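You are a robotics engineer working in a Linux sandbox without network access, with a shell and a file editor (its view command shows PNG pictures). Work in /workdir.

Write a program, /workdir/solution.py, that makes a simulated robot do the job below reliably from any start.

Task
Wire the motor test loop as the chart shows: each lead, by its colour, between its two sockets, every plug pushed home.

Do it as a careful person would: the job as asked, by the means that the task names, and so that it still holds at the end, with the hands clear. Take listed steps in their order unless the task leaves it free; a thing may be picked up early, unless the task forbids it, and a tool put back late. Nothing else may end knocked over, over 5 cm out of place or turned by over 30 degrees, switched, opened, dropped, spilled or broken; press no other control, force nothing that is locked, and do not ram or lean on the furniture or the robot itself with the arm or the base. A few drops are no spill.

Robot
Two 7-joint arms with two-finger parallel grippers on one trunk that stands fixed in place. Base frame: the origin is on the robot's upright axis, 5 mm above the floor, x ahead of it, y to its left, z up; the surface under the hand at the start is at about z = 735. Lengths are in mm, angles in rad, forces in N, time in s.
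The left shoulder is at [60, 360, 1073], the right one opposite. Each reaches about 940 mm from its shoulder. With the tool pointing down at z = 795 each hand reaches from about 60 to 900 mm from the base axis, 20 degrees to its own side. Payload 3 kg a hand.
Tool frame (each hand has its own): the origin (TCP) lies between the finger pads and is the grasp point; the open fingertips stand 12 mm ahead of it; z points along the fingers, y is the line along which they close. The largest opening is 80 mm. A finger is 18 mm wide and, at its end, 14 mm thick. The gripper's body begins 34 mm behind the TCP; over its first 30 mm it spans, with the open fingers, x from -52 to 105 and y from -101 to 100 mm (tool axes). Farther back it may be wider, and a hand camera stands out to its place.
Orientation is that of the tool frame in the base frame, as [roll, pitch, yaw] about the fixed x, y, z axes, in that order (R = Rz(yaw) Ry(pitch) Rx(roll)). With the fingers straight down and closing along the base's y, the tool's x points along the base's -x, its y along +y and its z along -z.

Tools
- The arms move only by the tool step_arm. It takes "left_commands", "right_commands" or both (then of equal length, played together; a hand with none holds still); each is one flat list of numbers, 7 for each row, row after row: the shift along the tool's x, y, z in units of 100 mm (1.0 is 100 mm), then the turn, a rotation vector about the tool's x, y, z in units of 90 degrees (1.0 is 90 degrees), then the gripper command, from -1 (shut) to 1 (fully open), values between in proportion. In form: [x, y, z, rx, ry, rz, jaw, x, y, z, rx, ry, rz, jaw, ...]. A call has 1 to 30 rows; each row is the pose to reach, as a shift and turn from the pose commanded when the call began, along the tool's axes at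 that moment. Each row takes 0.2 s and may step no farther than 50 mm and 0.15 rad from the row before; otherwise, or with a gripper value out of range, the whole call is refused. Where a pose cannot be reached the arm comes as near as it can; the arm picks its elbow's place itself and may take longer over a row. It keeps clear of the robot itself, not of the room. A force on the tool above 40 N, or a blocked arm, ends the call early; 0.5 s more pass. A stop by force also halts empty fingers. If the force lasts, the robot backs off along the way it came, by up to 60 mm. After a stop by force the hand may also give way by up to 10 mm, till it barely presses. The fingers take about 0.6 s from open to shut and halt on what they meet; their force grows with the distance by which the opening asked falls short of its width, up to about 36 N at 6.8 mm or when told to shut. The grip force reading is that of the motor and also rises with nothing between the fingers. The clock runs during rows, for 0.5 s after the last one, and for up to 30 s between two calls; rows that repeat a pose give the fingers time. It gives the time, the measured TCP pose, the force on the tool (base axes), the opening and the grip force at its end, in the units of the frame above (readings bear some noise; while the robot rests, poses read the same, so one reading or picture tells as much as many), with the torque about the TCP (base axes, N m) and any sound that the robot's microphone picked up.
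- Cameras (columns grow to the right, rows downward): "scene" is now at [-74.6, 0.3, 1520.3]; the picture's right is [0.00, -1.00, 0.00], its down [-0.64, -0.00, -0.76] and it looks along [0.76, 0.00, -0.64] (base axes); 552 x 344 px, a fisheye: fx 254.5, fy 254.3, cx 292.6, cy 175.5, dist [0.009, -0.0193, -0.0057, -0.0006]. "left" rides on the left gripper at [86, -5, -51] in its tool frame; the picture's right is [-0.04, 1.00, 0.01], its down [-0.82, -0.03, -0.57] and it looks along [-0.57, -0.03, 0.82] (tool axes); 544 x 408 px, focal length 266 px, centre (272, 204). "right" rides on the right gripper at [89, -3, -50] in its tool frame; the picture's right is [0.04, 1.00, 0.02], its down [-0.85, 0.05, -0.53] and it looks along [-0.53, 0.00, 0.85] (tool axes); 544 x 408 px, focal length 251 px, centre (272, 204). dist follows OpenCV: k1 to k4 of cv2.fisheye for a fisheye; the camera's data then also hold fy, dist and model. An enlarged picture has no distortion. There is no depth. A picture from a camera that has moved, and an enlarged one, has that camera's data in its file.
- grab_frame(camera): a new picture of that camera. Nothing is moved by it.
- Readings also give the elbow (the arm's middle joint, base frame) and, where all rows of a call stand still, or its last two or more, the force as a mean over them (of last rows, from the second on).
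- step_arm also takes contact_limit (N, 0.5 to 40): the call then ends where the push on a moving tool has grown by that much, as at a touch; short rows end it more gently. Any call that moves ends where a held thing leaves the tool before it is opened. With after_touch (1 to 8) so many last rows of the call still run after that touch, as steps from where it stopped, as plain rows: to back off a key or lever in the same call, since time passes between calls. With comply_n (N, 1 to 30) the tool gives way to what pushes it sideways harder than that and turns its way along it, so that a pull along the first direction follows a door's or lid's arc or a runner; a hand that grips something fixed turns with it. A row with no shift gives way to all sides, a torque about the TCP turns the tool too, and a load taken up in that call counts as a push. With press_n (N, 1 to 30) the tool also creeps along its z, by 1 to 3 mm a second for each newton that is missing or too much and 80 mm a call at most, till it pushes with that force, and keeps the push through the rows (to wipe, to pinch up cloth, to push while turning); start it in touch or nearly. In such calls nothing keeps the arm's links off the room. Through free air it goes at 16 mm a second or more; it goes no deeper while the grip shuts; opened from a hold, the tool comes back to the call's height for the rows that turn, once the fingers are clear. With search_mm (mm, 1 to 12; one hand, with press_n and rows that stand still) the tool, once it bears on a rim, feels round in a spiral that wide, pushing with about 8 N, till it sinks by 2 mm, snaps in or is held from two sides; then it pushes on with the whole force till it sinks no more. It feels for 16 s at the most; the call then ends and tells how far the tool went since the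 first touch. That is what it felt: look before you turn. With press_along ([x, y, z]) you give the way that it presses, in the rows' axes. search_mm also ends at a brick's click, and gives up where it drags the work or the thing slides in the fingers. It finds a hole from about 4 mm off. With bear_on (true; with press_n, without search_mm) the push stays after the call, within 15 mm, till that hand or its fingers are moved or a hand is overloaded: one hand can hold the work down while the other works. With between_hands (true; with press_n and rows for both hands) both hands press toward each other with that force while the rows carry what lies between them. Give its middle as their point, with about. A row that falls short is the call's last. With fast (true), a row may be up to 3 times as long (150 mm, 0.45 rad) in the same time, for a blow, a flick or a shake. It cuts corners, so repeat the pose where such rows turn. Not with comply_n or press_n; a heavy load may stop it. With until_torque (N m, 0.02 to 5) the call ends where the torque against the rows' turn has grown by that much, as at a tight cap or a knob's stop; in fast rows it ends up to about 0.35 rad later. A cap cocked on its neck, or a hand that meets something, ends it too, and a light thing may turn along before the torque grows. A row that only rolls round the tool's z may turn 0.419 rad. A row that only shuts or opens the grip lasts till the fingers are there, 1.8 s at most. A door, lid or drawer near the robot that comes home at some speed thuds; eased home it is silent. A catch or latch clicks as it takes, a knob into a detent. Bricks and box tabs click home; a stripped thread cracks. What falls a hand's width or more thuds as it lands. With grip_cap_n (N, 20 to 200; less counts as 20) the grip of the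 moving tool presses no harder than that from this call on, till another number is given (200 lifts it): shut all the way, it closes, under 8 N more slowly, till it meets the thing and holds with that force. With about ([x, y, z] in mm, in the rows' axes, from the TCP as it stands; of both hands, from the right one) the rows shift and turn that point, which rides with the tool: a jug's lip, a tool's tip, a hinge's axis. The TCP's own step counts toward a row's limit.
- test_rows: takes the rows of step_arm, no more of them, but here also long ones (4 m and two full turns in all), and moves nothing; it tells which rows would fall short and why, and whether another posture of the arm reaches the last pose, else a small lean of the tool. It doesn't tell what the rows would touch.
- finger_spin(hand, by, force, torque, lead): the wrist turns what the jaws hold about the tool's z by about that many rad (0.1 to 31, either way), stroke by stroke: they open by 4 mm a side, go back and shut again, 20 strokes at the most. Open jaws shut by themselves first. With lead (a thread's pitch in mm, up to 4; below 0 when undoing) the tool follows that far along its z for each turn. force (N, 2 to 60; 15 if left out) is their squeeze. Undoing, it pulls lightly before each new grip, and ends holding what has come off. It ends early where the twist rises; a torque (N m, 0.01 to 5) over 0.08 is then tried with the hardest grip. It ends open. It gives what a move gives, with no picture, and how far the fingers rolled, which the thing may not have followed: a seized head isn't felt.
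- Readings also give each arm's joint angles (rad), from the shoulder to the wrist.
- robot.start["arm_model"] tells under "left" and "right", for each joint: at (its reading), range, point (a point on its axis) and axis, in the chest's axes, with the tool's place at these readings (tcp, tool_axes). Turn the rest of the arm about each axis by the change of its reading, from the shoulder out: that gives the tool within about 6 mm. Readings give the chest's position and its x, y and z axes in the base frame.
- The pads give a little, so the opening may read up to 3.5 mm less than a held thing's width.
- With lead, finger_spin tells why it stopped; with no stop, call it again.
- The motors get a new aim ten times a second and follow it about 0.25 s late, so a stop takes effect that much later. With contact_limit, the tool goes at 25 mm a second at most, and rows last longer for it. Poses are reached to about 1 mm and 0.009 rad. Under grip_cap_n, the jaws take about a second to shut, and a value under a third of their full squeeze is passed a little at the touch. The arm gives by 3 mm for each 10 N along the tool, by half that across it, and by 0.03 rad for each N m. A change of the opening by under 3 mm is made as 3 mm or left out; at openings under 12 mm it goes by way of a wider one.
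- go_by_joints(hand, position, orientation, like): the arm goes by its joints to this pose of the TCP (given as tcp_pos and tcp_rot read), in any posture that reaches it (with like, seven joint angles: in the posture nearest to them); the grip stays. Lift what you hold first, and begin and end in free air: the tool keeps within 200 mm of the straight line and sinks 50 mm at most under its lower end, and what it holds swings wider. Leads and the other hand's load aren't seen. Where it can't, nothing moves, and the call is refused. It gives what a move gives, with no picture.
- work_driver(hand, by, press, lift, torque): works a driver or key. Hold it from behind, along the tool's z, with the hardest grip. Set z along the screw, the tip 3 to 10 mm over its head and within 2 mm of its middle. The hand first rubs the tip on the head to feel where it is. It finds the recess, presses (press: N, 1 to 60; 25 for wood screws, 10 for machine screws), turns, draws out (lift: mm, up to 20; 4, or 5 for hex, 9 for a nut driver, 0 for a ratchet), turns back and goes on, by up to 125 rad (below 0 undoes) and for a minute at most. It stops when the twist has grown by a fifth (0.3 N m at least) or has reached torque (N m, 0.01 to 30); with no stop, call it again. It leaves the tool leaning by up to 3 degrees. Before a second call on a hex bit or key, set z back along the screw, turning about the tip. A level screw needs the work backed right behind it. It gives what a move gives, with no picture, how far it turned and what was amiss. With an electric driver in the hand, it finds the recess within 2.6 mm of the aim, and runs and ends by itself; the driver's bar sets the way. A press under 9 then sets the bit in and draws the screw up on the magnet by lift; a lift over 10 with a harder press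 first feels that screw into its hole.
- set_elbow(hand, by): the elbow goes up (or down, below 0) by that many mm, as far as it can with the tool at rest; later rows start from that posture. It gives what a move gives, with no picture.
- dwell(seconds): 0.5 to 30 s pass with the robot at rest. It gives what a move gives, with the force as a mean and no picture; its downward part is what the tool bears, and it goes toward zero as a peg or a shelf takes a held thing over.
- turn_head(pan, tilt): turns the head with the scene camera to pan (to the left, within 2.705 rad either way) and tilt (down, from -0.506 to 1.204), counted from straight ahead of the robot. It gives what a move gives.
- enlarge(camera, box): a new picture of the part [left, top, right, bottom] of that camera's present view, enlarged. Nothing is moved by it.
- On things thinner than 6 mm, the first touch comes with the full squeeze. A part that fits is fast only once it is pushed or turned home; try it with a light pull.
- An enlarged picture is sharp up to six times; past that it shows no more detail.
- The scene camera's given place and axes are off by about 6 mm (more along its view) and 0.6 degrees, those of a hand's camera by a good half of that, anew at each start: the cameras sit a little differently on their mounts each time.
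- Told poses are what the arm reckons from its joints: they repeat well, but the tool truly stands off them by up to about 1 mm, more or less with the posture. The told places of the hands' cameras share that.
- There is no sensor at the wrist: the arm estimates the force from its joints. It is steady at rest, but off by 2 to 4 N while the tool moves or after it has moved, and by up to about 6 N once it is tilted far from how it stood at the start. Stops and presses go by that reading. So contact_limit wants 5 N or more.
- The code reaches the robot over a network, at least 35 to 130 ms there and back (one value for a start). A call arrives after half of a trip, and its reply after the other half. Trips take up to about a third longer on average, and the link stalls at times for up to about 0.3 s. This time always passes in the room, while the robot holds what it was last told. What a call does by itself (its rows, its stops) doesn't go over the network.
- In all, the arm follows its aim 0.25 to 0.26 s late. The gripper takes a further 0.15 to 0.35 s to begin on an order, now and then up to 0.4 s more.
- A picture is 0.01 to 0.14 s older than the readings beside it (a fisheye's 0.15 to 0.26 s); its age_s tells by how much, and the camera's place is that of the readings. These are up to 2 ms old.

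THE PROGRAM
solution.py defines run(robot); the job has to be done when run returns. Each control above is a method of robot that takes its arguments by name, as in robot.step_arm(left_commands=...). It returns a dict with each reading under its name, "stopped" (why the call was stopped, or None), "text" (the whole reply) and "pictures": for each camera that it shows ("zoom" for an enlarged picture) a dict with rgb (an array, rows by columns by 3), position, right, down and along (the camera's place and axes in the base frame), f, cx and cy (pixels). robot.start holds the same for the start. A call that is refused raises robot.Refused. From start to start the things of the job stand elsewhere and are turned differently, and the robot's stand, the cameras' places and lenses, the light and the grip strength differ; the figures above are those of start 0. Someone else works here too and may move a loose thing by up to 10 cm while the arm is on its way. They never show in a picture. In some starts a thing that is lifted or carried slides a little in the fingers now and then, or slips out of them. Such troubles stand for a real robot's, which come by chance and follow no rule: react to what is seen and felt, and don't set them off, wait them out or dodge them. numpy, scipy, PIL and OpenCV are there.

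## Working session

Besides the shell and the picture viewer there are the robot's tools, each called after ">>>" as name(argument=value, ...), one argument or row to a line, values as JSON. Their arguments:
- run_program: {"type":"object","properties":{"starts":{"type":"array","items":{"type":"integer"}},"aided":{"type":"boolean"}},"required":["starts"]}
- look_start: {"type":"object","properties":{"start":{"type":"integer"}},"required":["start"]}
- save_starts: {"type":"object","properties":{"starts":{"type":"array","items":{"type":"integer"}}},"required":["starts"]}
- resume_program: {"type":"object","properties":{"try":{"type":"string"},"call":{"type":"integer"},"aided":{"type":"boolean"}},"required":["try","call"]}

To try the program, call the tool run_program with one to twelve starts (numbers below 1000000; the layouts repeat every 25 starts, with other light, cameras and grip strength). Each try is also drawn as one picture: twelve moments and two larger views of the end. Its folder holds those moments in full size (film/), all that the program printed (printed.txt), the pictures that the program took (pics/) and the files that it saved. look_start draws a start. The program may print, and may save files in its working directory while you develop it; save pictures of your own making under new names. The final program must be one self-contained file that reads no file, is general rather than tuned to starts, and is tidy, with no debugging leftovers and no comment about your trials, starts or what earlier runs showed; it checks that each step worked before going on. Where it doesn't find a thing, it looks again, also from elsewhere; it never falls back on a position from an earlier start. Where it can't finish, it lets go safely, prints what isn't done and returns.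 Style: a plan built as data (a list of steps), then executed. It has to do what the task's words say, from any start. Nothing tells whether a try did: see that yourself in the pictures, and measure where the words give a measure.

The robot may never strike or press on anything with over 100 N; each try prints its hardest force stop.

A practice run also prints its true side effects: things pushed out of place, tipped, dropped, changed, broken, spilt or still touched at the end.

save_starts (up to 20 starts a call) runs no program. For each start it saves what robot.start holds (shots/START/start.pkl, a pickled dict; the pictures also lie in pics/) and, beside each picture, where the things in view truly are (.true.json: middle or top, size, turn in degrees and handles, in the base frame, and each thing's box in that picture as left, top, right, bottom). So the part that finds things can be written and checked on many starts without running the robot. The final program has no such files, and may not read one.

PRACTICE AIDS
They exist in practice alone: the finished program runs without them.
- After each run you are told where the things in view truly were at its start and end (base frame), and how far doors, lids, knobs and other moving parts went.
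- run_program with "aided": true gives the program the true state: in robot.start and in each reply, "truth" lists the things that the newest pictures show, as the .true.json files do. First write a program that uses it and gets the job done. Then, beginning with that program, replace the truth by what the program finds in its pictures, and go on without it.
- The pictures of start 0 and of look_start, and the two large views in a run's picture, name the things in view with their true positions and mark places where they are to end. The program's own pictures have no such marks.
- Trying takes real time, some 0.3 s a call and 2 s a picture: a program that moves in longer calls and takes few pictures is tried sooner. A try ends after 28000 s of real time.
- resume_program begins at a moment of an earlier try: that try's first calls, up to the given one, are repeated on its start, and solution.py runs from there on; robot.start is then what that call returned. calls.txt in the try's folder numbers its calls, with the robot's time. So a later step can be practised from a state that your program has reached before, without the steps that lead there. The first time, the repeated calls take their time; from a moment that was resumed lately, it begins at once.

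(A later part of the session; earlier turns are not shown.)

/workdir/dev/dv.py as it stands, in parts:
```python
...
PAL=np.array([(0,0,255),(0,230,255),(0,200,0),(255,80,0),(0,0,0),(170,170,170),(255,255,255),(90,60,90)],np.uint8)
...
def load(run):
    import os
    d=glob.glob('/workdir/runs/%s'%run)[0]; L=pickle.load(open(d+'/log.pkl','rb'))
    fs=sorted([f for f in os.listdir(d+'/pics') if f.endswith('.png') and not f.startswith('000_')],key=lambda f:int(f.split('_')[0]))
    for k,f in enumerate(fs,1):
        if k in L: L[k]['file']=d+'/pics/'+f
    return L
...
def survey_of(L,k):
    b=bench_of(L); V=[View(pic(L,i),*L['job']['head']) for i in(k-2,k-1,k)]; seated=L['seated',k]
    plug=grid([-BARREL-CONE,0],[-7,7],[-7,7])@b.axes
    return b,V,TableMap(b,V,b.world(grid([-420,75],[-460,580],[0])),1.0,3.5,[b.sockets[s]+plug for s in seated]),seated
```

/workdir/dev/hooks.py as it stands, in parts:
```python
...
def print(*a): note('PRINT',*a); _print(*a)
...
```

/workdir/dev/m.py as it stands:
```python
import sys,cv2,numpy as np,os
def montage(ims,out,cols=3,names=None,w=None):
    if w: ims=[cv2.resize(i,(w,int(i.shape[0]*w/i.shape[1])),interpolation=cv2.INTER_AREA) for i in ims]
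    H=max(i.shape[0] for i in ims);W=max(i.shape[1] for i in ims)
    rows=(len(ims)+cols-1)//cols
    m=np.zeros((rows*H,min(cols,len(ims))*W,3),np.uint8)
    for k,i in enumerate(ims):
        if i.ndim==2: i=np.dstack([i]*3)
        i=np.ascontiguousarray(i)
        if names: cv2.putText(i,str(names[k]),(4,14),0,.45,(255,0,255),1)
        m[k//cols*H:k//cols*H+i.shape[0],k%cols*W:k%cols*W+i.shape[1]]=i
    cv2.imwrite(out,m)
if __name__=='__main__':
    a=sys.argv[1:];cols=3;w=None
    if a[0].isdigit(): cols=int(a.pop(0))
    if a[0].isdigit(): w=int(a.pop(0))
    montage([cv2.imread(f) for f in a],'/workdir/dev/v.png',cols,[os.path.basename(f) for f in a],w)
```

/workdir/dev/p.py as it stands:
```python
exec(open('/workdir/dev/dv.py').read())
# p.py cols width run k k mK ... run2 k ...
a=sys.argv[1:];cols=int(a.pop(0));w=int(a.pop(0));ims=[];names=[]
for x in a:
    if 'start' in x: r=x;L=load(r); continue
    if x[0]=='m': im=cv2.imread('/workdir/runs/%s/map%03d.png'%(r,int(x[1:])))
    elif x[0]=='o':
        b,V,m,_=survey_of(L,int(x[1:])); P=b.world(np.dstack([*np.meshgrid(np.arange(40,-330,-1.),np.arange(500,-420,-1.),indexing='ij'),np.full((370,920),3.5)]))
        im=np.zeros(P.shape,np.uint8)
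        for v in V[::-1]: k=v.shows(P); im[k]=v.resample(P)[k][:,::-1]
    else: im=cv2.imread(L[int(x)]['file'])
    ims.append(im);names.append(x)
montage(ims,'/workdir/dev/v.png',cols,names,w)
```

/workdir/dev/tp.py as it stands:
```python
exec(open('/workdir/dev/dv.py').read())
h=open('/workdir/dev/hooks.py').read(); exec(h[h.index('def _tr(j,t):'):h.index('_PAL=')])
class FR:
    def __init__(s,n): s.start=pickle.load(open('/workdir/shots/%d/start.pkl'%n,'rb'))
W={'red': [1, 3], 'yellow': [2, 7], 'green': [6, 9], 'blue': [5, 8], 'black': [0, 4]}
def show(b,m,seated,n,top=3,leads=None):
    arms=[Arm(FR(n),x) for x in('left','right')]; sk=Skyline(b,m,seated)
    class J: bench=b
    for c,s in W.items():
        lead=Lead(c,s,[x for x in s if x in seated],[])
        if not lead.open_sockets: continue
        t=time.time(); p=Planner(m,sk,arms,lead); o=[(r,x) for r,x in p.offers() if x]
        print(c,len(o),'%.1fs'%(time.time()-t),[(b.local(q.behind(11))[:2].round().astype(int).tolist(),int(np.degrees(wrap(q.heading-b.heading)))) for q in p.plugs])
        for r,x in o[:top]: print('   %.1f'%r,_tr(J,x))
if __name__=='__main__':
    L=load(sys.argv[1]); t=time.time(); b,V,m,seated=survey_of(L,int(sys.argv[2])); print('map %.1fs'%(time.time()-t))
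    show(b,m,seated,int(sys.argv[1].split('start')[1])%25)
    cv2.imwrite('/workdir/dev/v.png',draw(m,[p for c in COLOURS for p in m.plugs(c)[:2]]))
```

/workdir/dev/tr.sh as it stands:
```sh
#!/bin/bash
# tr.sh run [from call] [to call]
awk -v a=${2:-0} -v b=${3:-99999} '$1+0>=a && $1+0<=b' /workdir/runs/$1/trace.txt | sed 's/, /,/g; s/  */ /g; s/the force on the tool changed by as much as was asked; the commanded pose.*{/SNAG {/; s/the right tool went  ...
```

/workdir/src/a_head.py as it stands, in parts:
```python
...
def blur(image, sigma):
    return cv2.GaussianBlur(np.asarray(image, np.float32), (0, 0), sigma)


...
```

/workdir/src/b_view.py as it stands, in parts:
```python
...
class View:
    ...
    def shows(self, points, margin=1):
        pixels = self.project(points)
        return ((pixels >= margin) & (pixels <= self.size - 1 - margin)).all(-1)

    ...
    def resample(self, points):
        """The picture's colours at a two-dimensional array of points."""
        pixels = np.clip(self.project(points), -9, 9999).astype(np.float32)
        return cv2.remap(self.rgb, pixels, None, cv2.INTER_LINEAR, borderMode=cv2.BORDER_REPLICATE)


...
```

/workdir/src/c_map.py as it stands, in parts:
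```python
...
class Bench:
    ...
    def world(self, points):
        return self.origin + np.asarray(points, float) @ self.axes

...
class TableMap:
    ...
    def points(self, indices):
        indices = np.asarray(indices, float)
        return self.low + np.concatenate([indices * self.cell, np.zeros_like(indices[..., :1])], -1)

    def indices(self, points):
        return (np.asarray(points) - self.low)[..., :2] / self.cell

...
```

View /workdir/dev/v.png

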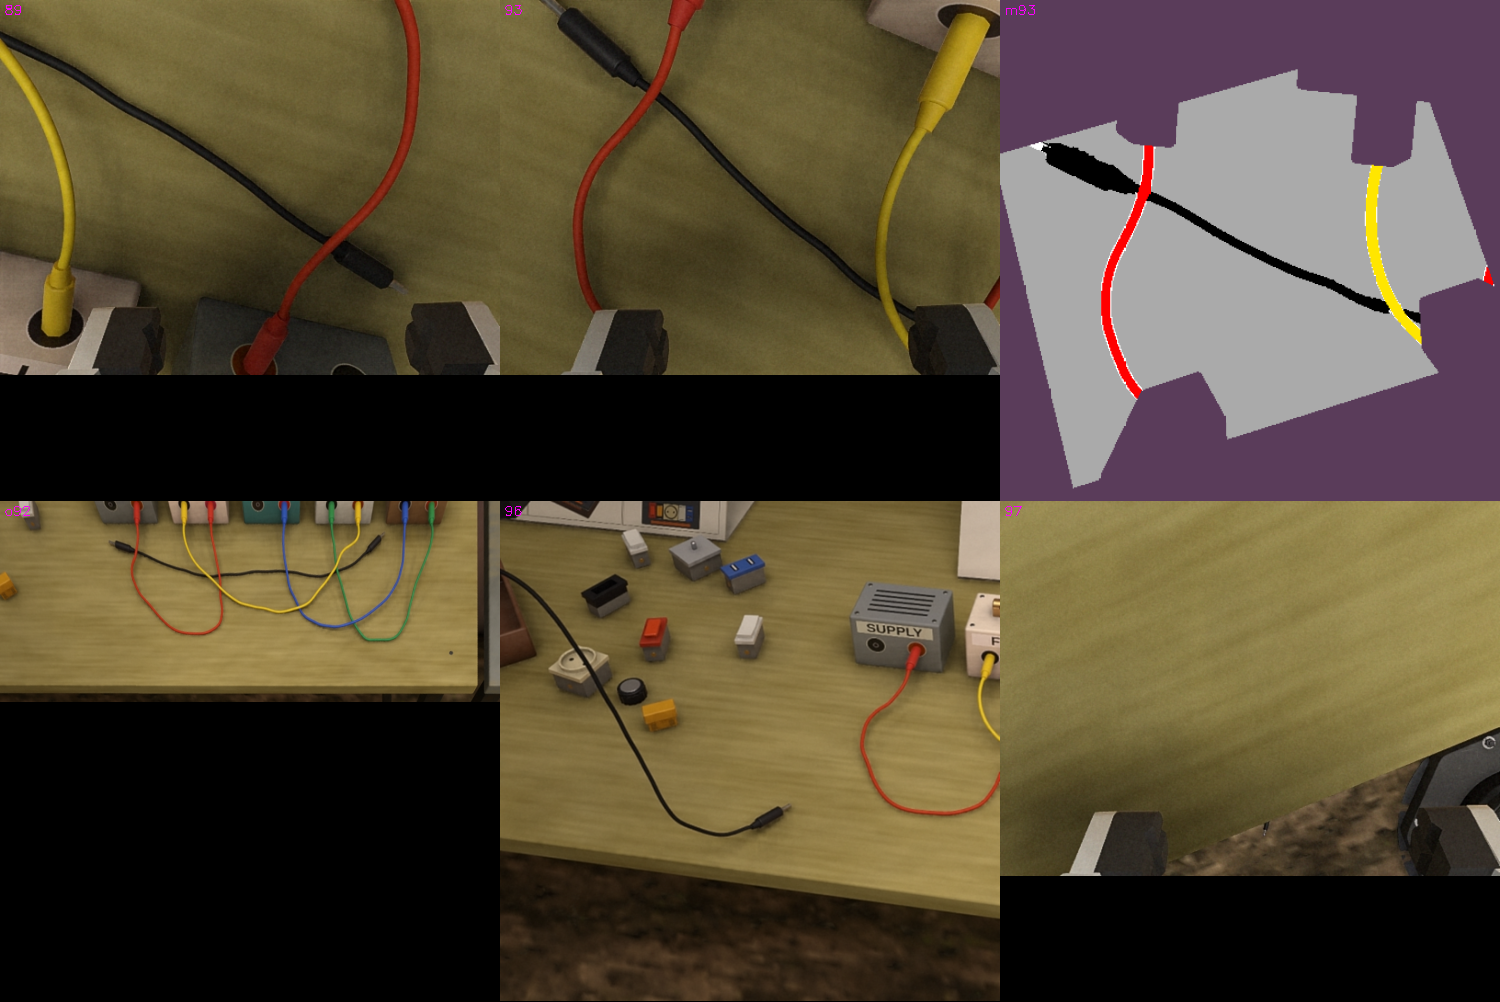

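```bash
cd /workdir && dev/tr.sh 017_start4 | grep -v " do p\| took rise -\?0.* op 9" | cut -c1-150; grep -n "^ *35[3-8]" runs/017_start0/calls.txt | cut -c1-250
```

```text
 11 14 [('red',[1,3]),('yellow',[2,7]),('green',[6,9]),('blue',[5,8]),('black',[0,4])]
 41 58 sockets [770.3 187.3 739.5] 12.9 head [ 0.1 2.2 -9.7] [-0.6 -0.3 -0.1] [array([-5.8, 1.3, 3.1]),array([-3.5,-2.7, 5. ])] true table [741.0,740.
 45 58 == p20 red L at [-107,369] lead 83 hand 83 tilt 30 op 22 front 19 cost 0.0/0.3 -> socket 3 top [-98,280] land [-100,310] 27
 45 58 saw [([-129,-105],-91,0.95),([-106,377],82,0.93)] [[-109,377,6,90]]
 53 70 took rise 2.0 op 8.7 grip 26
 68 121 seat p24 3 True [[-10,108,32,92]]
 75 126 == p27 red L at [-189,268] lead 20 hand 20 tilt 0 op 15 front 59 cost 0.0/3.4 -> lay [-174,367] 60
 75 126 saw [([-145,284],18,0.91)] [[-147,284,6,90]]
 83 137 took rise 2.0 op 2.2 grip 26
 97 155 == p31 red L at [-179,360] lead 51 hand 51 tilt 30 op 22 front 19 cost 0.0/0.0 -> socket 1
 97 155 saw [([-174,366],50,0.91)] [[-176,366,6,90]]
105 166 took rise 2.0 op 9.0 grip 26
114 199 reply {'went': [3.0,0.4,3.5]} [-8.4,1.1,-3.3] 8.7
114 199 insert p34 False [-2.1 -0.2 3.2]
117 203 PRINT red lead: the plug does not sit well in the fingers; trying again
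118 203 took rise 44.1 op 8.7 grip 26
121 213 reply 5 (left hand): SNAG {} [-1.0,-2.3,0.4] 8.7
132 223 == p38 red L at [-173,362] lead 49 hand 49 tilt 44 op 22 front 19 cost 1.4/1.4 -> socket 1
132 223 saw [([-168,368],49,0.9)] [[-169,369,6,90]]
139 232 reply 10 (left hand): the force on the tool passed its limit at 40 N (the readings are from after the {} [-1.1,-1.3,1.3] 22.3
140 234 took rise 1.9 op 9.3 grip 26
153 264 seat p42 1 True [[-10,238,33,90]]
160 270 == p45 green L at [-85,203] lead 46 hand 26 tilt 30 op 28 front 19 cost 0.6/1.3 -> socket 6 top [-98,200] land [-240,-190] -34
160 270 saw [([-148,-224],-112,0.85),([-79,209],46,0.77)] [[-81,210,6,90],[-150,-225,6,90]]
168 282 took rise 1.8 op 9.0 grip 26
184 337 seat p49 6 True [[-11,-108,33,90],[-278,-92,6,90]]
191 342 == p52 green R at [-279,-100] lead 66 hand 46 tilt 30 op 28 front 19 cost 1.0/1.0 -> socket 9
191 342 saw [([-276,-93],65,0.83)] [[-11,-108,33,90],[-278,-92,6,90]]
199 356 took rise 2.1 op 8.7 grip 27
208 393 reply {'went': [4.0,-0.2,-0.7]} [-12.4,-0.2,15.3] 9.0
208 393 insert p55 False [-3.6 -0.7 -1.2]
211 396 PRINT green lead: the plug does not sit well in the fingers; trying again
212 396 took rise 35.4 op 2.5 grip 26
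215 406 reply 4 (right hand): SNAG {} [0.4,-0.9,2.4] 2.5
226 418 == p59 green R at [-77,-154] lead 1 hand 1 tilt 30 op 22 front 19 cost 0.0/0.0 -> socket 9
226 418 saw [([-69,-154],0,0.59)] [[-11,-108,33,90],[-80,-151,9,89]]
234 432 took rise 2.0 op 9.3 grip 26
247 454 seat p63 9 True [[-11,-108,33,90],[-11,-282,33,89]]
254 460 == p66 yellow L at [-237,140] lead 48 hand 48 tilt 30 op 22 front 19 cost 0.1/0.4 -> socket 2 top [-98,140] land [-100,-20] -23
254 460 saw [([-196,-319],-108,0.96),([-231,146],47,0.94)] [[-234,146,6,90]]
262 471 took rise 2.0 op 9.3 grip 26
274 532 reply {'went': [2.5,0.9,0.6]} [-10.7,-2.0,1.9] 9.0
274 532 insert p69 False [-3.3 0.4 0.9]
286 553 seat p71 2 True [[-10,153,32,91]]
293 558 == p74 yellow L at [-87,-67] lead -22 hand -22 tilt 30 op 22 front 19 cost 0.0/0.1 -> socket 7
293 558 saw [([-80,-70],-22,0.94)] [[-10,153,32,91]]
301 571 took rise 1.7 op 8.7 grip 26
314 595 seat p78 7 True [[-10,-152,33,91]]
321 600 == p81 blue R at [-193,-221] lead -91 hand -91 tilt 30 op 22 front 19 cost 0.0/0.4 -> socket 8 top [-98,-220] land [-230,-140] 35
321 600 saw [([-193,-229],-90,0.86),([-158,251],75,0.73)] [[-161,252,6,90],[-196,-230,6,90]]
329 614 took rise 2.2 op 8.7 grip 26
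344 664 seat p85 8 True [[-10,-237,33,90]]
351 669 == p88 blue L at [-243,-141] lead 25 hand 25 tilt 30 op 22 front 19 cost 0.0/0.0 -> socket 5
351 669 saw [([-236,-137],24,0.8)] [[-10,-237,33,90]]
359 683 took rise 1.9 op 9.3 grip 26
372 708 seat p92 5 True [[-10,-22,33,90],[-10,-237,33,90]]
379 713 == p95 black L at [-42,-196] lead -97 hand 0 tilt 44 op 0 front 86 cost 12.3/12.3 -> rake to [-67,-196]
379 713 saw [([-49,-269],-85,0.85),([-7,206],87,0.7)] [[-9,208,6,90],[-51,-270,6,90]]
393 735 == p98 black R at [-66,-211] lead -96 hand 0 tilt 44 op 0 front 74 cost 11.6/11.6 -> rake to [-91,-211]
393 735 saw [([-56,-270],-70,0.89),([-7,206],87,0.7)] [[-9,208,6,90],[-58,-270,6,90]]
407 756 == p101 black R at [-83,-219] lead -93 hand 0 tilt 30 op 0 front 67 cost 11.5/11.5 -> rake to [-106,-219]
407 756 saw [([-84,-271],-82,0.82),([-6,208],83,0.74)] [[-9,207,6,90],[-85,-271,6,90]]
421 776 == p104 black L at [-84,-119] lead -128 hand 52 tilt 30 op 15 front 177 cost 6.3/11.2 -> lay [-242,31] 120
421 776 saw [([-99,-270],-78,0.85),([-7,206],84,0.72)] [[-9,203,6,90],[-100,-271,6,90]]
423 781 PRINT black lead: seen from close by,it cannot be taken there; trying again
430 786 == p108 black L at [-81,-116] lead -127 hand 53 tilt 44 op 15 front 181 cost 6.7/11.7 -> lay [-242,31] 120
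430 786 saw [([-99,-271],-77,0.85),([-9,193],87,0.71)] [[-9,203,6,90],[-100,-271,6,90]]
432 790 PRINT black lead: seen from close by,it cannot be taken there; trying again
439 795 == p112 black L at [-31,61] lead 72 hand 0 tilt 30 op 0 front 161 cost 12.3/12.3 -> rake to [-49,61]
439 795 saw [([-99,-271],-79,0.85),([-7,206],85,0.73)] [[-9,203,6,90],[-100,-271,6,90]]
453 816 == p115 black L at [-58,46] lead 77 hand 19 tilt 30 op 52 front 176 cost 4.1/7.6 -> lay [-167,344] 100
453 816 saw [([-99,-270],-79,0.84),([-7,201],68,0.66)] [[-10,200,6,90],[-100,-271,6,90]]
461 828 took rise 2.1 op 2.2 grip 26
475 856 == p119 black L at [-99,-96] lead -98 hand 57 tilt 30 op 25 front 54 cost 1.1/5.5 -> lay [-254,79] 120
475 856 saw [([-109,-134],-101,0.84),([-102,245],-172,0.67)] [[-108,244,12,68],[-110,-135,6,90]]
483 869 took rise 2.1 op 2.5 grip 26
484 874 reply 5 (left hand): SNAG {} [3.9,0.0,-1.6] 2.2
484 874 PRINT black lead: the left arm did not get there (stopped in row 5 (left hand): the force on the tool changed by as much as was asked; the com
485 874 took rise 51.3 op 2.2 grip 26
486 875 reply 2 (left hand): SNAG {} [3.5,1.4,-2.8] 2.2
491 885 reply {'heard': 'pop'} [-0.4,1.4,0.4] 75.0
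492 886 INSPECT
494 889 seat p121 1 True [[-10,238,33,90]]
496 891 seat p122 2 True [[-11,152,33,90]]
498 892 seat p123 3 True [[-10,108,33,90]]
500 893 seat p124 5 True [[-10,-22,33,90],[-10,-237,33,90]]
502 894 seat p125 6 True [[-11,-108,33,90],[-11,-282,33,90]]
504 896 seat p126 7 False [[-57,-164,7,85]]
504 896 PRINT yellow lead: a plug has come out again
509 907 seat p127 8 True [[-10,-237,33,90]]
511 908 seat p128 9 True [[-11,-108,33,90],[-11,-282,33,90]]
518 914 == p131 yellow L at [-104,-154] lead -14 hand 166 tilt 0 op 15 front 62 cost 0.2/3.8 -> lay [-242,-211] -120
518 914 saw [([-54,-164],-12,0.93)] [[-11,152,33,90]]
526 927 took rise 1.9 op 2.5 grip 26
540 948 == p135 yellow R at [-233,-211] lead -97 hand -97 tilt 30 op 22 front 19 cost 0.0/0.4 -> socket 7
540 948 saw [([-234,-219],-96,0.95)] [[-11,152,33,90]]
548 960 took rise 2.1 op 9.3 grip 26
561 986 seat p139 7 True [[-10,-152,33,90]]
568 992 == p142 black L at [-83,182] lead 28 hand 208 tilt 0 op 15 front 114 cost 0.8/4.6 -> lay [-162,355] 60
568 992 saw [([-137,-172],-95,0.95)] [[-104,250,6,90],[-138,-174,6,90]]
576 1006 took rise 2.0 op 2.5 grip 26
579 1019 reply 5 (left hand): the force on the tool passed its limit at 40 N (the readings are from after the {} [0.1,-0.8,-1.8] 2.5
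590 1032 == p146 black L at [-226,332] lead 128 hand 128 tilt 30 op 22 front 19 cost 0.0/0.3 -> socket 4 top [-98,280] land [-150,340] 47
590 1032 saw [([-231,339],128,0.95),([-130,-68],-73,0.92)] [[-233,339,6,90],[-131,-70,7,89]]
598 1044 took rise 2.2 op 9.0 grip 27
614 1094 seat p150 4 True [[-10,23,33,91],[-160,312,6,90]]
614 1094 INSPECT
616 1096 seat p151 1 True [[-10,238,33,90]]
618 1099 seat p152 2 True [[-10,153,33,90]]
620 1100 seat p153 3 True [[-10,108,33,90]]
622 1101 seat p154 4 True [[-10,23,33,91],[-160,312,6,90]]
624 1102 seat p155 5 True [[-10,-22,33,90],[-10,-237,33,90]]
626 1104 seat p156 6 True [[-11,-108,33,90],[-11,-282,33,90]]
628 1105 seat p157 7 True [[-10,-152,33,90]]
633 1114 seat p158 8 True [[-10,-237,33,90]]
635 1116 seat p159 9 True [[-11,-108,33,90],[-11,-282,33,90]]
642 1121 == p162 black L at [-164,308] lead 34 hand 34 tilt 30 op 22 front 19 cost 0.0/0.0 -> socket 0
642 1121 saw [([-158,313],34,0.9)] [[-10,23,33,91],[-160,312,6,90]]
650 1132 took rise 1.9 op 8.7 grip 26
663 1155 seat p166 0 True [[-10,23,33,90],[-11,282,33,91]]
663 1155 INSPECT
665 1156 seat p167 0 True [[-10,23,33,90],[-11,282,33,91]]
667 1157 seat p168 1 True [[-10,238,33,90]]
669 1159 seat p169 2 True [[-10,153,33,90]]
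671 1160 seat p170 3 True [[-10,108,33,90]]
673 1161 seat p171 4 True [[-10,23,33,90],[-11,282,33,91]]
675 1162 seat p172 5 True [[-10,-22,33,90],[-10,-237,33,90]]
677 1164 seat p173 6 True [[-11,-108,33,90],[-11,-282,33,90]]
679 1164 seat p174 7 True [[-10,-152,33,90]]
684 1173 seat p175 8 True [[-10,-237,33,90]]
686 1174 seat p176 9 True [[-11,-108,33,90],[-11,-282,33,90]]
689 1180 PRINT All leads are connected.
689 1180 real time 1715
353:353 630.4 s test_rows
354:354 631.6 s step_arm
355:355 632.5 s step_arm
356:356 633.7 s step_arm
357:357 636.5 s step_arm
358:358 638.1 s step_arm
```

```bash
cd /workdir && dev/tr.sh 017_start7 | grep -v " do p\| took rise\| saw \| seat p.*True" | cut -c1-150; python3 dev/p.py 2 760 017_start4 o20 o38 o95 o119 o146 146
```

```text
 11 12 [('red',[1,3]),('yellow',[2,7]),('green',[6,9]),('blue',[5,8]),('black',[0,4])]
 43 57 sockets [ 767.2 -134.3 734.2] -10.3 head [-1.2 1. 2. ] [-0.3 -0.1 -0.2] [array([-2.5, 3. , 6.3]),array([ 1.1,-0.5,-1.4])] true table [733.0,733
 47 57 == p21 green R at [-67,133] lead 39 hand 39 tilt 15 op 15 front 147 cost 1.6/5.9 -> lay [-167,-320] -100
 69 106 == p25 green R at [-117,-308] lead -52 hand -72 tilt 30 op 28 front 19 cost 0.8/1.2 -> socket 6 top [-98,-280] land [-170,-320] -39
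 99 171 == p32 green R at [-214,-257] lead -14 hand -14 tilt 0 op 15 front 54 cost 0.0/3.5 -> lay [-174,-331] -60
121 200 == p36 green R at [-182,-325] lead -57 hand -57 tilt 30 op 22 front 19 cost 0.0/0.0 -> socket 9
149 239 == p43 red L at [-59,378] lead 77 hand 97 tilt 30 op 28 front 19 cost 1.0/1.5 -> socket 3 top [-98,280] land [-240,370] 66
179 308 == p50 red L at [-227,308] lead 29 hand 29 tilt 30 op 22 front 19 cost 0.0/0.0 -> socket 1
207 353 == p57 yellow R at [-241,-208] lead -115 hand -115 tilt 30 op 22 front 19 cost 0.0/0.5 -> socket 7 top [-98,-210] land [-240,-30] 46
238 421 == p64 yellow L at [-264,-14] lead 37 hand 37 tilt 30 op 22 front 19 cost 0.0/0.0 -> socket 2
266 466 == p71 blue R at [-172,-175] lead -84 hand -84 tilt 0 op 15 front 68 cost 0.1/3.6 -> lay [-239,-272] -100
288 499 == p75 blue R at [-230,-239] lead -119 hand -119 tilt 0 op 15 front 54 cost 0.0/3.4 -> lay [-167,-332] -100
310 530 == p79 blue R at [-147,-295] lead -109 hand -109 tilt 0 op 15 front 55 cost 0.0/3.5 -> lay [-254,-259] -120
332 560 == p83 blue R at [-183,-275] lead -146 hand -146 tilt 0 op 15 front 57 cost 0.0/3.4 -> lay [-170,-331] -120
354 588 == p87 blue R at [-124,-227] lead -95 hand -95 tilt 0 op 15 front 131 cost 1.0/4.7 -> lay [-218,-283] -120
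376 622 == p91 blue R at [-89,-162] lead -103 hand 0 tilt 30 op 0 front 203 cost 15.1/15.1 -> rake to [-109,-162]
390 644 == p94 blue R at [-109,-175] lead -89 hand -89 tilt 0 op 15 front 201 cost 2.0/6.5 -> lay [-143,-320] -100
412 680 == p98 blue R at [-178,-81] lead 83 hand -97 tilt 0 op 15 front 95 cost 0.5/4.1 -> lay [-239,248] 100
434 722 == p102 blue R at [-240,243] lead 77 hand 77 tilt 30 op 22 front 19 cost 0.5/0.9 -> socket 8 top [-98,140] land [-240,20] 65
465 805 == p109 blue R at [-256,22] lead 48 hand 48 tilt 30 op 22 front 19 cost 0.0/0.0 -> socket 5
493 848 == p116 black L at [-164,109] lead 110 hand 110 tilt 0 op 15 front 98 cost 0.5/3.9 -> lay [-191,308] 100
515 882 == p120 black L at [-173,294] lead 59 hand 59 tilt 30 op 22 front 19 cost 0.0/0.4 -> socket 0 top [-98,280] land [-240,40] -64
534 942 reply 3 (left hand): it sank and bears again,or is held from two sides; the commanded pose is now th {'went': [11.6,-2.5,-0.5]} [-1.9,-3.1,0.7
534 942 insert p123 False [-3.2 -0.5 -0.8]
542 968 reply {'went': [1.2,4.7,3.5]} [-7.4,-0.2,-2.5] 9.9
542 968 insert p124 False [-14.3 4.3 3.7]
561 1006 == p129 black R at [-256,6] lead -53 hand -53 tilt 30 op 22 front 19 cost 0.0/0.0 -> socket 4
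582 1042 INSPECT
611 1078 PRINT All leads are connected.
611 1078 real time 1647
```

View /workdir/dev/v.png

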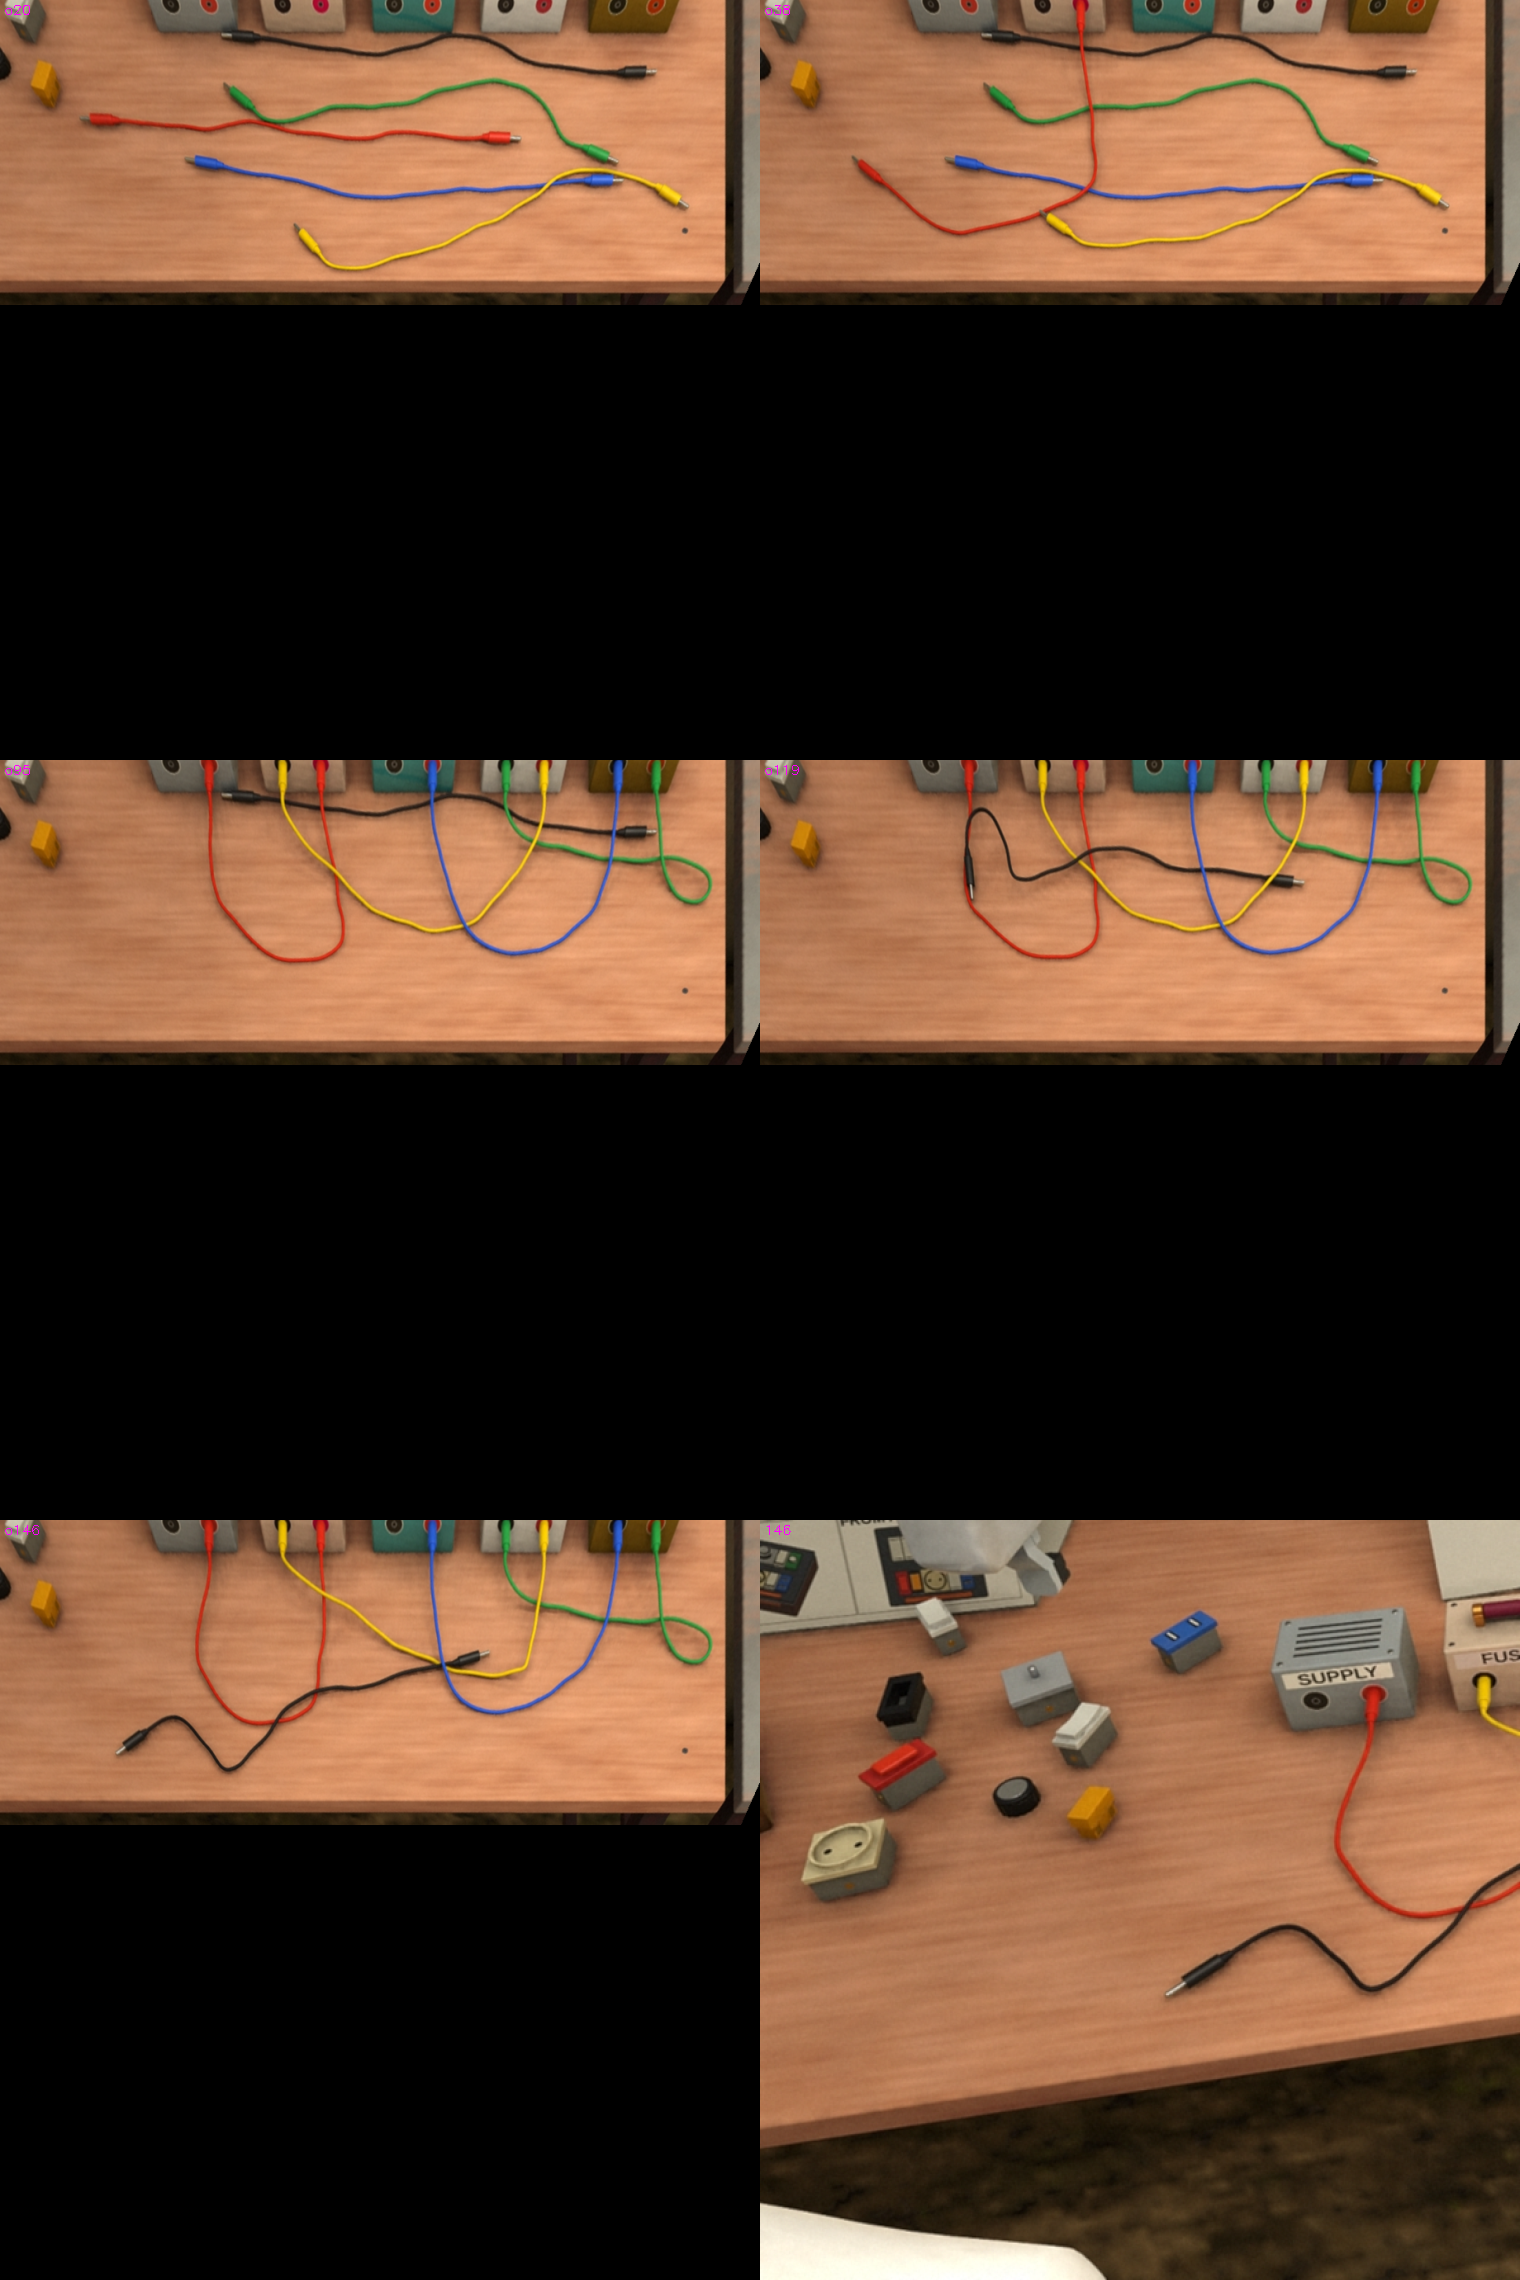

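```bash
cd /workdir && python3 dev/tp.py 017_start7 75; dev/tr.sh 017_start7 260 440 | grep " saw "; python3 dev/p.py 2 700 017_start7 o32 o71 o75 o79 o83 o87; cp dev/v.png dev/v2.png; python3 dev/p.py 2 700 017_start7 m32 m75
```

```text
map 0.4s
blue 6 0.5s [([-253, -275], -118), ([-176, 180], 87)]
   15.0 blue R at [-230, -239] lead -119 hand -119 tilt 0 op 15 front 54 cost 0.0/3.4 -> lay [-167, -332] -100
   16.3 blue R at [-230, -239] lead -119 hand 36 tilt 0 op 25 front 54 cost 0.8/4.7 -> lay [-254, 55] 120
   17.9 blue L at [-225, -231] lead -114 hand 91 tilt -15 op 25 front 63 cost 2.5/6.3 -> lay [-251, -224] -100
black 11 0.6s [([-103, -264], -111), ([-145, 187], 64)]
   16.9 black R at [-129, 20] lead 128 hand -52 tilt 0 op 15 front 190 cost 1.9/5.3 -> lay [-242, 271] 120
   17.2 black L at [-129, 20] lead 128 hand 128 tilt 0 op 15 front 190 cost 2.2/5.6 -> lay [-230, 295] 120
   17.9 black R at [-81, -214] lead -102 hand 33 tilt 30 op 38 front 66 cost 2.3/6.3 -> lay [-242, 223] 120
266 466 saw [([-167,256],87,0.9),([-174,-230],-90,0.77)] [[-167,257,5,90],[-173,-232,5,90]]
288 499 saw [([-253,-275],-118,0.93),([-176,180],87,0.74)] [[-175,182,5,90],[-254,-275,7,80]]
310 530 saw [([-175,141],88,0.96),([-167,-334],-113,0.94)] [[-175,141,5,90],[-168,-333,7,78]]
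332 560 saw [([-173,142],84,0.95),([-224,-293],-155,0.84)] [[-173,143,5,90],[-226,-295,6,87]]
354 588 saw [([-173,137],85,0.95),([-167,-333],-132,0.91)] [[-173,138,5,90],[-167,-334,6,86]]
376 622 saw [([-176,113],90,0.93),([-211,-290],-164,0.81)] [[-176,113,5,90],[-213,-291,5,90]]
390 644 saw [([-176,121],88,0.94),([-210,-294],-169,0.78)] [[-177,121,5,90],[-212,-295,5,90]]
412 680 saw [([-161,-299],-104,0.92),([-195,-2],111,0.88)] [[-195,-1,5,90],[-160,-301,5,90]]
434 722 saw [([-215,-184],-123,0.9),([-238,251],77,0.89)] [[-238,251,5,90],[-216,-186,5,89]]
```

View /workdir/dev/v2.png

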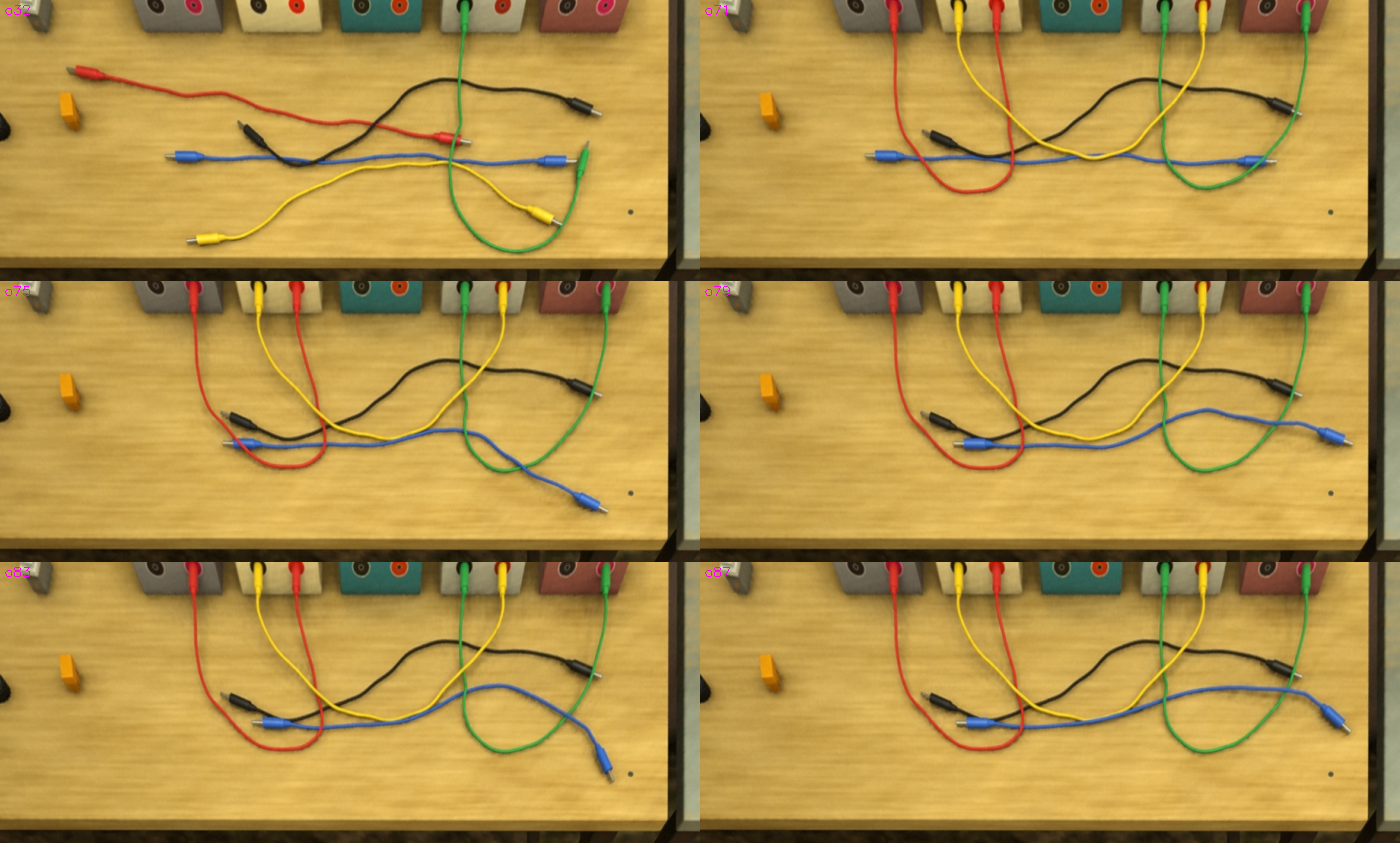

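View /workdir/dev/v.png

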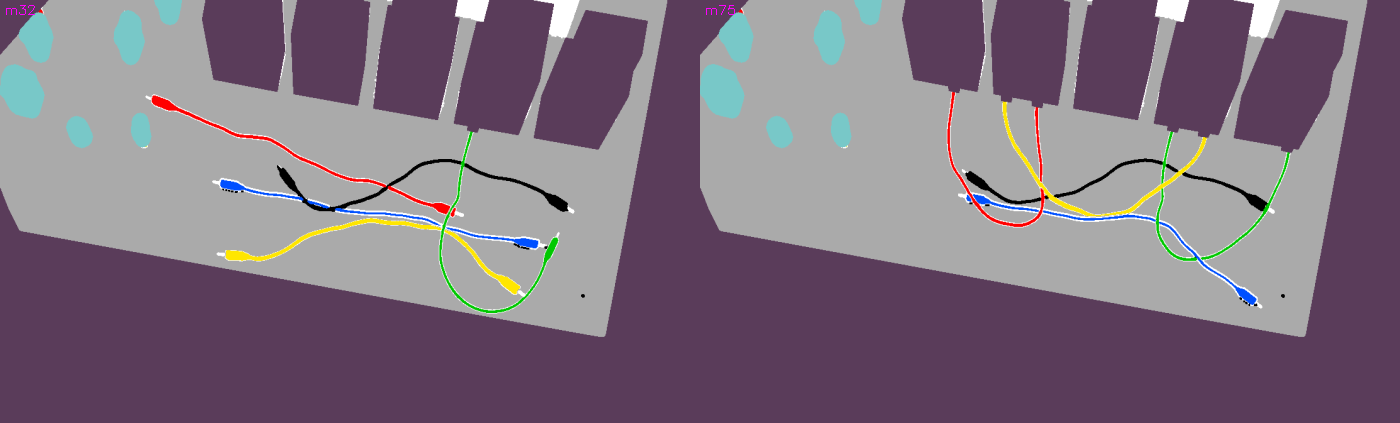

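```bash
cd /workdir && cat > dev/z.py <<'E'
exec(open('/workdir/dev/dv.py').read())
# z.py run k x y [run k x y ...]: picture and labels round a bench point
a=sys.argv[1:];ims=[]
while a:
    r,k,x,y=a[:4];a=a[4:];L=load(r);b,V,m,_=survey_of(L,int(k))
    c=m.indices(b.world([float(x),float(y),0])).round().astype(int); w=(slice(c[0]-25,c[0]+25),slice(c[1]-35,c[1]+35))
    P=m.points(np.indices(m.labels.shape).transpose(1,2,0))[w]; v=[v for v in V if v.shows(P[25,35])][0]
    for im in (v.resample(P)[...,::-1].astype(np.uint8),PAL[m.labels[w]]): ims.append(cv2.resize(im[::-1,::-1],None,fx=5,fy=5,interpolation=cv2.INTER_NEAREST))
    if not a: print(np.c_[blur(v.resample(P),.7)[12:34,35],m.labels[w][12:34,35]].astype(int).T)
montage(ims,'/workdir/dev/v.png',4)
E
python3 dev/z.py 017_start4 27 -145 284 017_start7 75 -253 -275
```

```text
[[168 156 135 104  77  67  61  53  46  44  45  49  54  60  70  82  93  98  94  86  78  76]
 [136 127 110  83  62  57  59  60  63  70  80  89  98 107 116 127 136 141 139 132 124 117]
 [ 67  64  55  40  33  43  62  82 102 123 143 160 172 183 194 205 214 220 219 213 203 188]
 [  5   5   5   4   4   6   6   3   3   3   3   3   3   3   3   3   3   3   3   3   3   3]]
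```

View /workdir/dev/v.png

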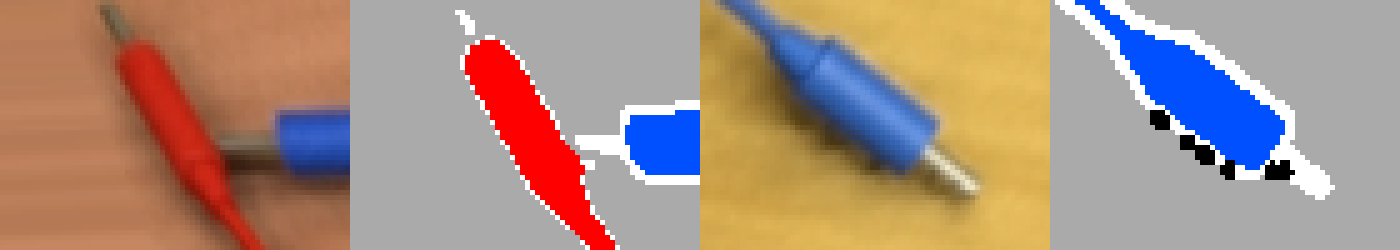

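```bash
cd /workdir && cat > dev/x1.py <<'E'
import numpy as np
from scipy.spatial.transform import Rotation as Ro
np.set_printoptions(precision=1,suppress=True)
def run(robot):
    r=robot.start; h='left' if r['left_tcp_pos'][2]<r['right_tcp_pos'][2] else 'right'
    R=Ro.from_euler('xyz',r[h+'_tcp_rot']).as_matrix(); p0=np.array(r[h+'_tcp_pos']); i=R[:,2]*[1,1,0]; i/=np.linalg.norm(i); U=np.array([0,0,1.]); B=np.array([i,np.cross(U,i),U])
    def go(tag,d=(0,0,0),n=6,**k):
        rows=[]
        for j in range(n): rows+=list((np.array(d)@B)@R/100*min(1,(j+1)/3))+[0,0,0,-1]
        if 'press_n' in k: k['press_along']=list(i@R)
        try: q=robot.step_arm(**{h+'_commands':rows},**k)
        except robot.Refused as e: print(tag,e); return False
        print(tag,'%.1f'%q['clock'],B@(q[h+'_tcp_pos']-p0),B@q[h+'_wrist_force'],(B@q[h+'_wrist_torque'])*1000,q.get('heard',''),(q['stopped'] or '')[25:60]); return 'snap' in str(q.get('heard'))
    (go('search',n=3,press_n=9,search_mm=5) or go('p15',press_n=15) or go('comply',n=12,press_n=20,comply_n=3)
     or go('d3',(0,0,-3),press_n=15) or go('d6',(0,0,-3),press_n=15) or go('p27',press_n=27))
E
cp dev/x1.py solution.py
```

```text
(no output)
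```

>>> resume_program(
  try="017_start0",
  call=171,
)

```text
start 0: the program ran to its end; ended at 327 s after 6 calls; force stops 0; side effects: tl red lead b is still touched; picture: runs/018_start0/film.png
truly, at the start (base frame, mm): red test lead middle [628.0, -26.0, 738.0]; red plug middle [672.0, 196.0, 741.0], turned -31.0 degrees; red plug middle [633.0, -252.0, 741.0], turned 165.0 degrees; yellow test lead middle [595.0, 81.0, 739.0]; yellow plug middle [668.0, 297.0, 741.0], turned -3.0 degrees; yellow plug middle [531.0, -109.0, 741.0], turned 136.0 degrees; green test lead middle [740.0, 32.0, 739.0]; green plug middle [799.0, 247.0, 741.0], turned 150.0 degrees; green plug middle [739.0, -190.0, 741.0], turned 137.0 degrees; blue test lead middle [584.0, 27.0, 738.0]; blue plug middle [560.0, 270.0, 741.0], turned 7.0 degrees; blue plug middle [608.0, -215.0, 741.0], turned 13.0 degrees; black test lead middle [706.0, 5.0, 738.0]; black plug middle [766.0, 237.0, 741.0], turned -15.0 degrees; black plug middle [727.0, -225.0, 741.0], turned -140.0 degrees; orange fuse link middle [705.0, 452.0, 749.0], turned -154.0 degrees
truly, at the end (base frame, mm): red test lead middle [669.0, 132.0, 747.0]; red plug middle [784.0, 67.0, 768.0], turned -95.0 degrees; red plug middle [797.0, 196.0, 769.0], turned 75.0 degrees; yellow test lead middle [595.0, 80.0, 739.0]; yellow plug middle [669.0, 299.0, 741.0], turned -10.0 degrees; yellow plug middle [529.0, -115.0, 741.0], turned 137.0 degrees; green test lead middle [631.0, -229.0, 749.0]; green plug middle [745.0, -321.0, 769.0], turned -96.0 degrees; green plug middle [763.0, -146.0, 768.0], turned -97.0 degrees; blue test lead middle [584.0, 27.0, 738.0]; blue plug middle [560.0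, 270.0, 741.0], turned 36.0 degrees; blue plug middle [608.0, -215.0, 741.0], turned 11.0 degrees; black test lead middle [704.0, 5.0, 738.0]; black plug middle [766.0, 237.0, 741.0], turned 139.0 degrees; black plug middle [727.0, -226.0, 741.0], turned -140.0 degrees; white switch module middle [836.0, 392.0, 753.0], turned -88.0 degrees
truly, parts that move: brown spares box lid flap turns from 90 (shut) to 0 (open) degrees: 0 at the start, 0 to 0 on the way, 0 at the end
search 317.4 [ 5.3  2.5 -0.2] [-5.6  0.9  0.7] [-63.9 134.2 120. ]  
p15 319.1 [ 5.5  2.6 -0.2] [-16.1   1.1   2.6] [-43.  126.3 110. ]  
comply 322.1 [ 5.5  2.5 -0.2] [-19.3   1.1   2.8] [-60.9 104.4 100. ]  
d3 323.8 [ 5.6  2.5 -0.4] [-14.4   1.3   4.7] [-27.   67.6 120. ]  
d6 325.6 [ 7.6  2.2 -1.8] [-14.2   1.5   7.3] [-64.6 -56.8 320. ]  
p27 327.3 [14.2  2.  -3.4] [-18.4   2.4   6.3] [-227.    57.4   70. ] snap
```

```bash
cd /workdir && python3 - <<'E'
s=open('dev/x1.py').read()
s=s.replace("def go(tag,d=(0,0,0),n=6,**k):","def go(tag,d=(0,0,0),n=6,a=0,**k):").replace("+[0,0,0,-1]","+[0,a/90*min(1,(j+1)/3),0,-1]")
s=s.replace("        if 'press_n'","        if a: k['about']=list((33*i-9.4*U)@R)\n        if 'press_n'")
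s=s.replace("print(tag,'%.1f'%q['clock'],","print(tag,'%.1f'%q['clock'],np.degrees(q[h+'_tcp_rot'][1]).round(1),")
a=s.index("    (go('search'")
s=s[:a]+"""    (go('p10',press_n=10) or go('search',n=3,press_n=9,search_mm=5) or go('-6',a=-6,press_n=14) or go('0',a=6,press_n=14) or go('+6',a=6,press_n=14)
     or go('+12',a=6,press_n=14) or go('p27',press_n=27))
"""
open('solution.py','w').write(s)
E
```

```text
(no output)
```

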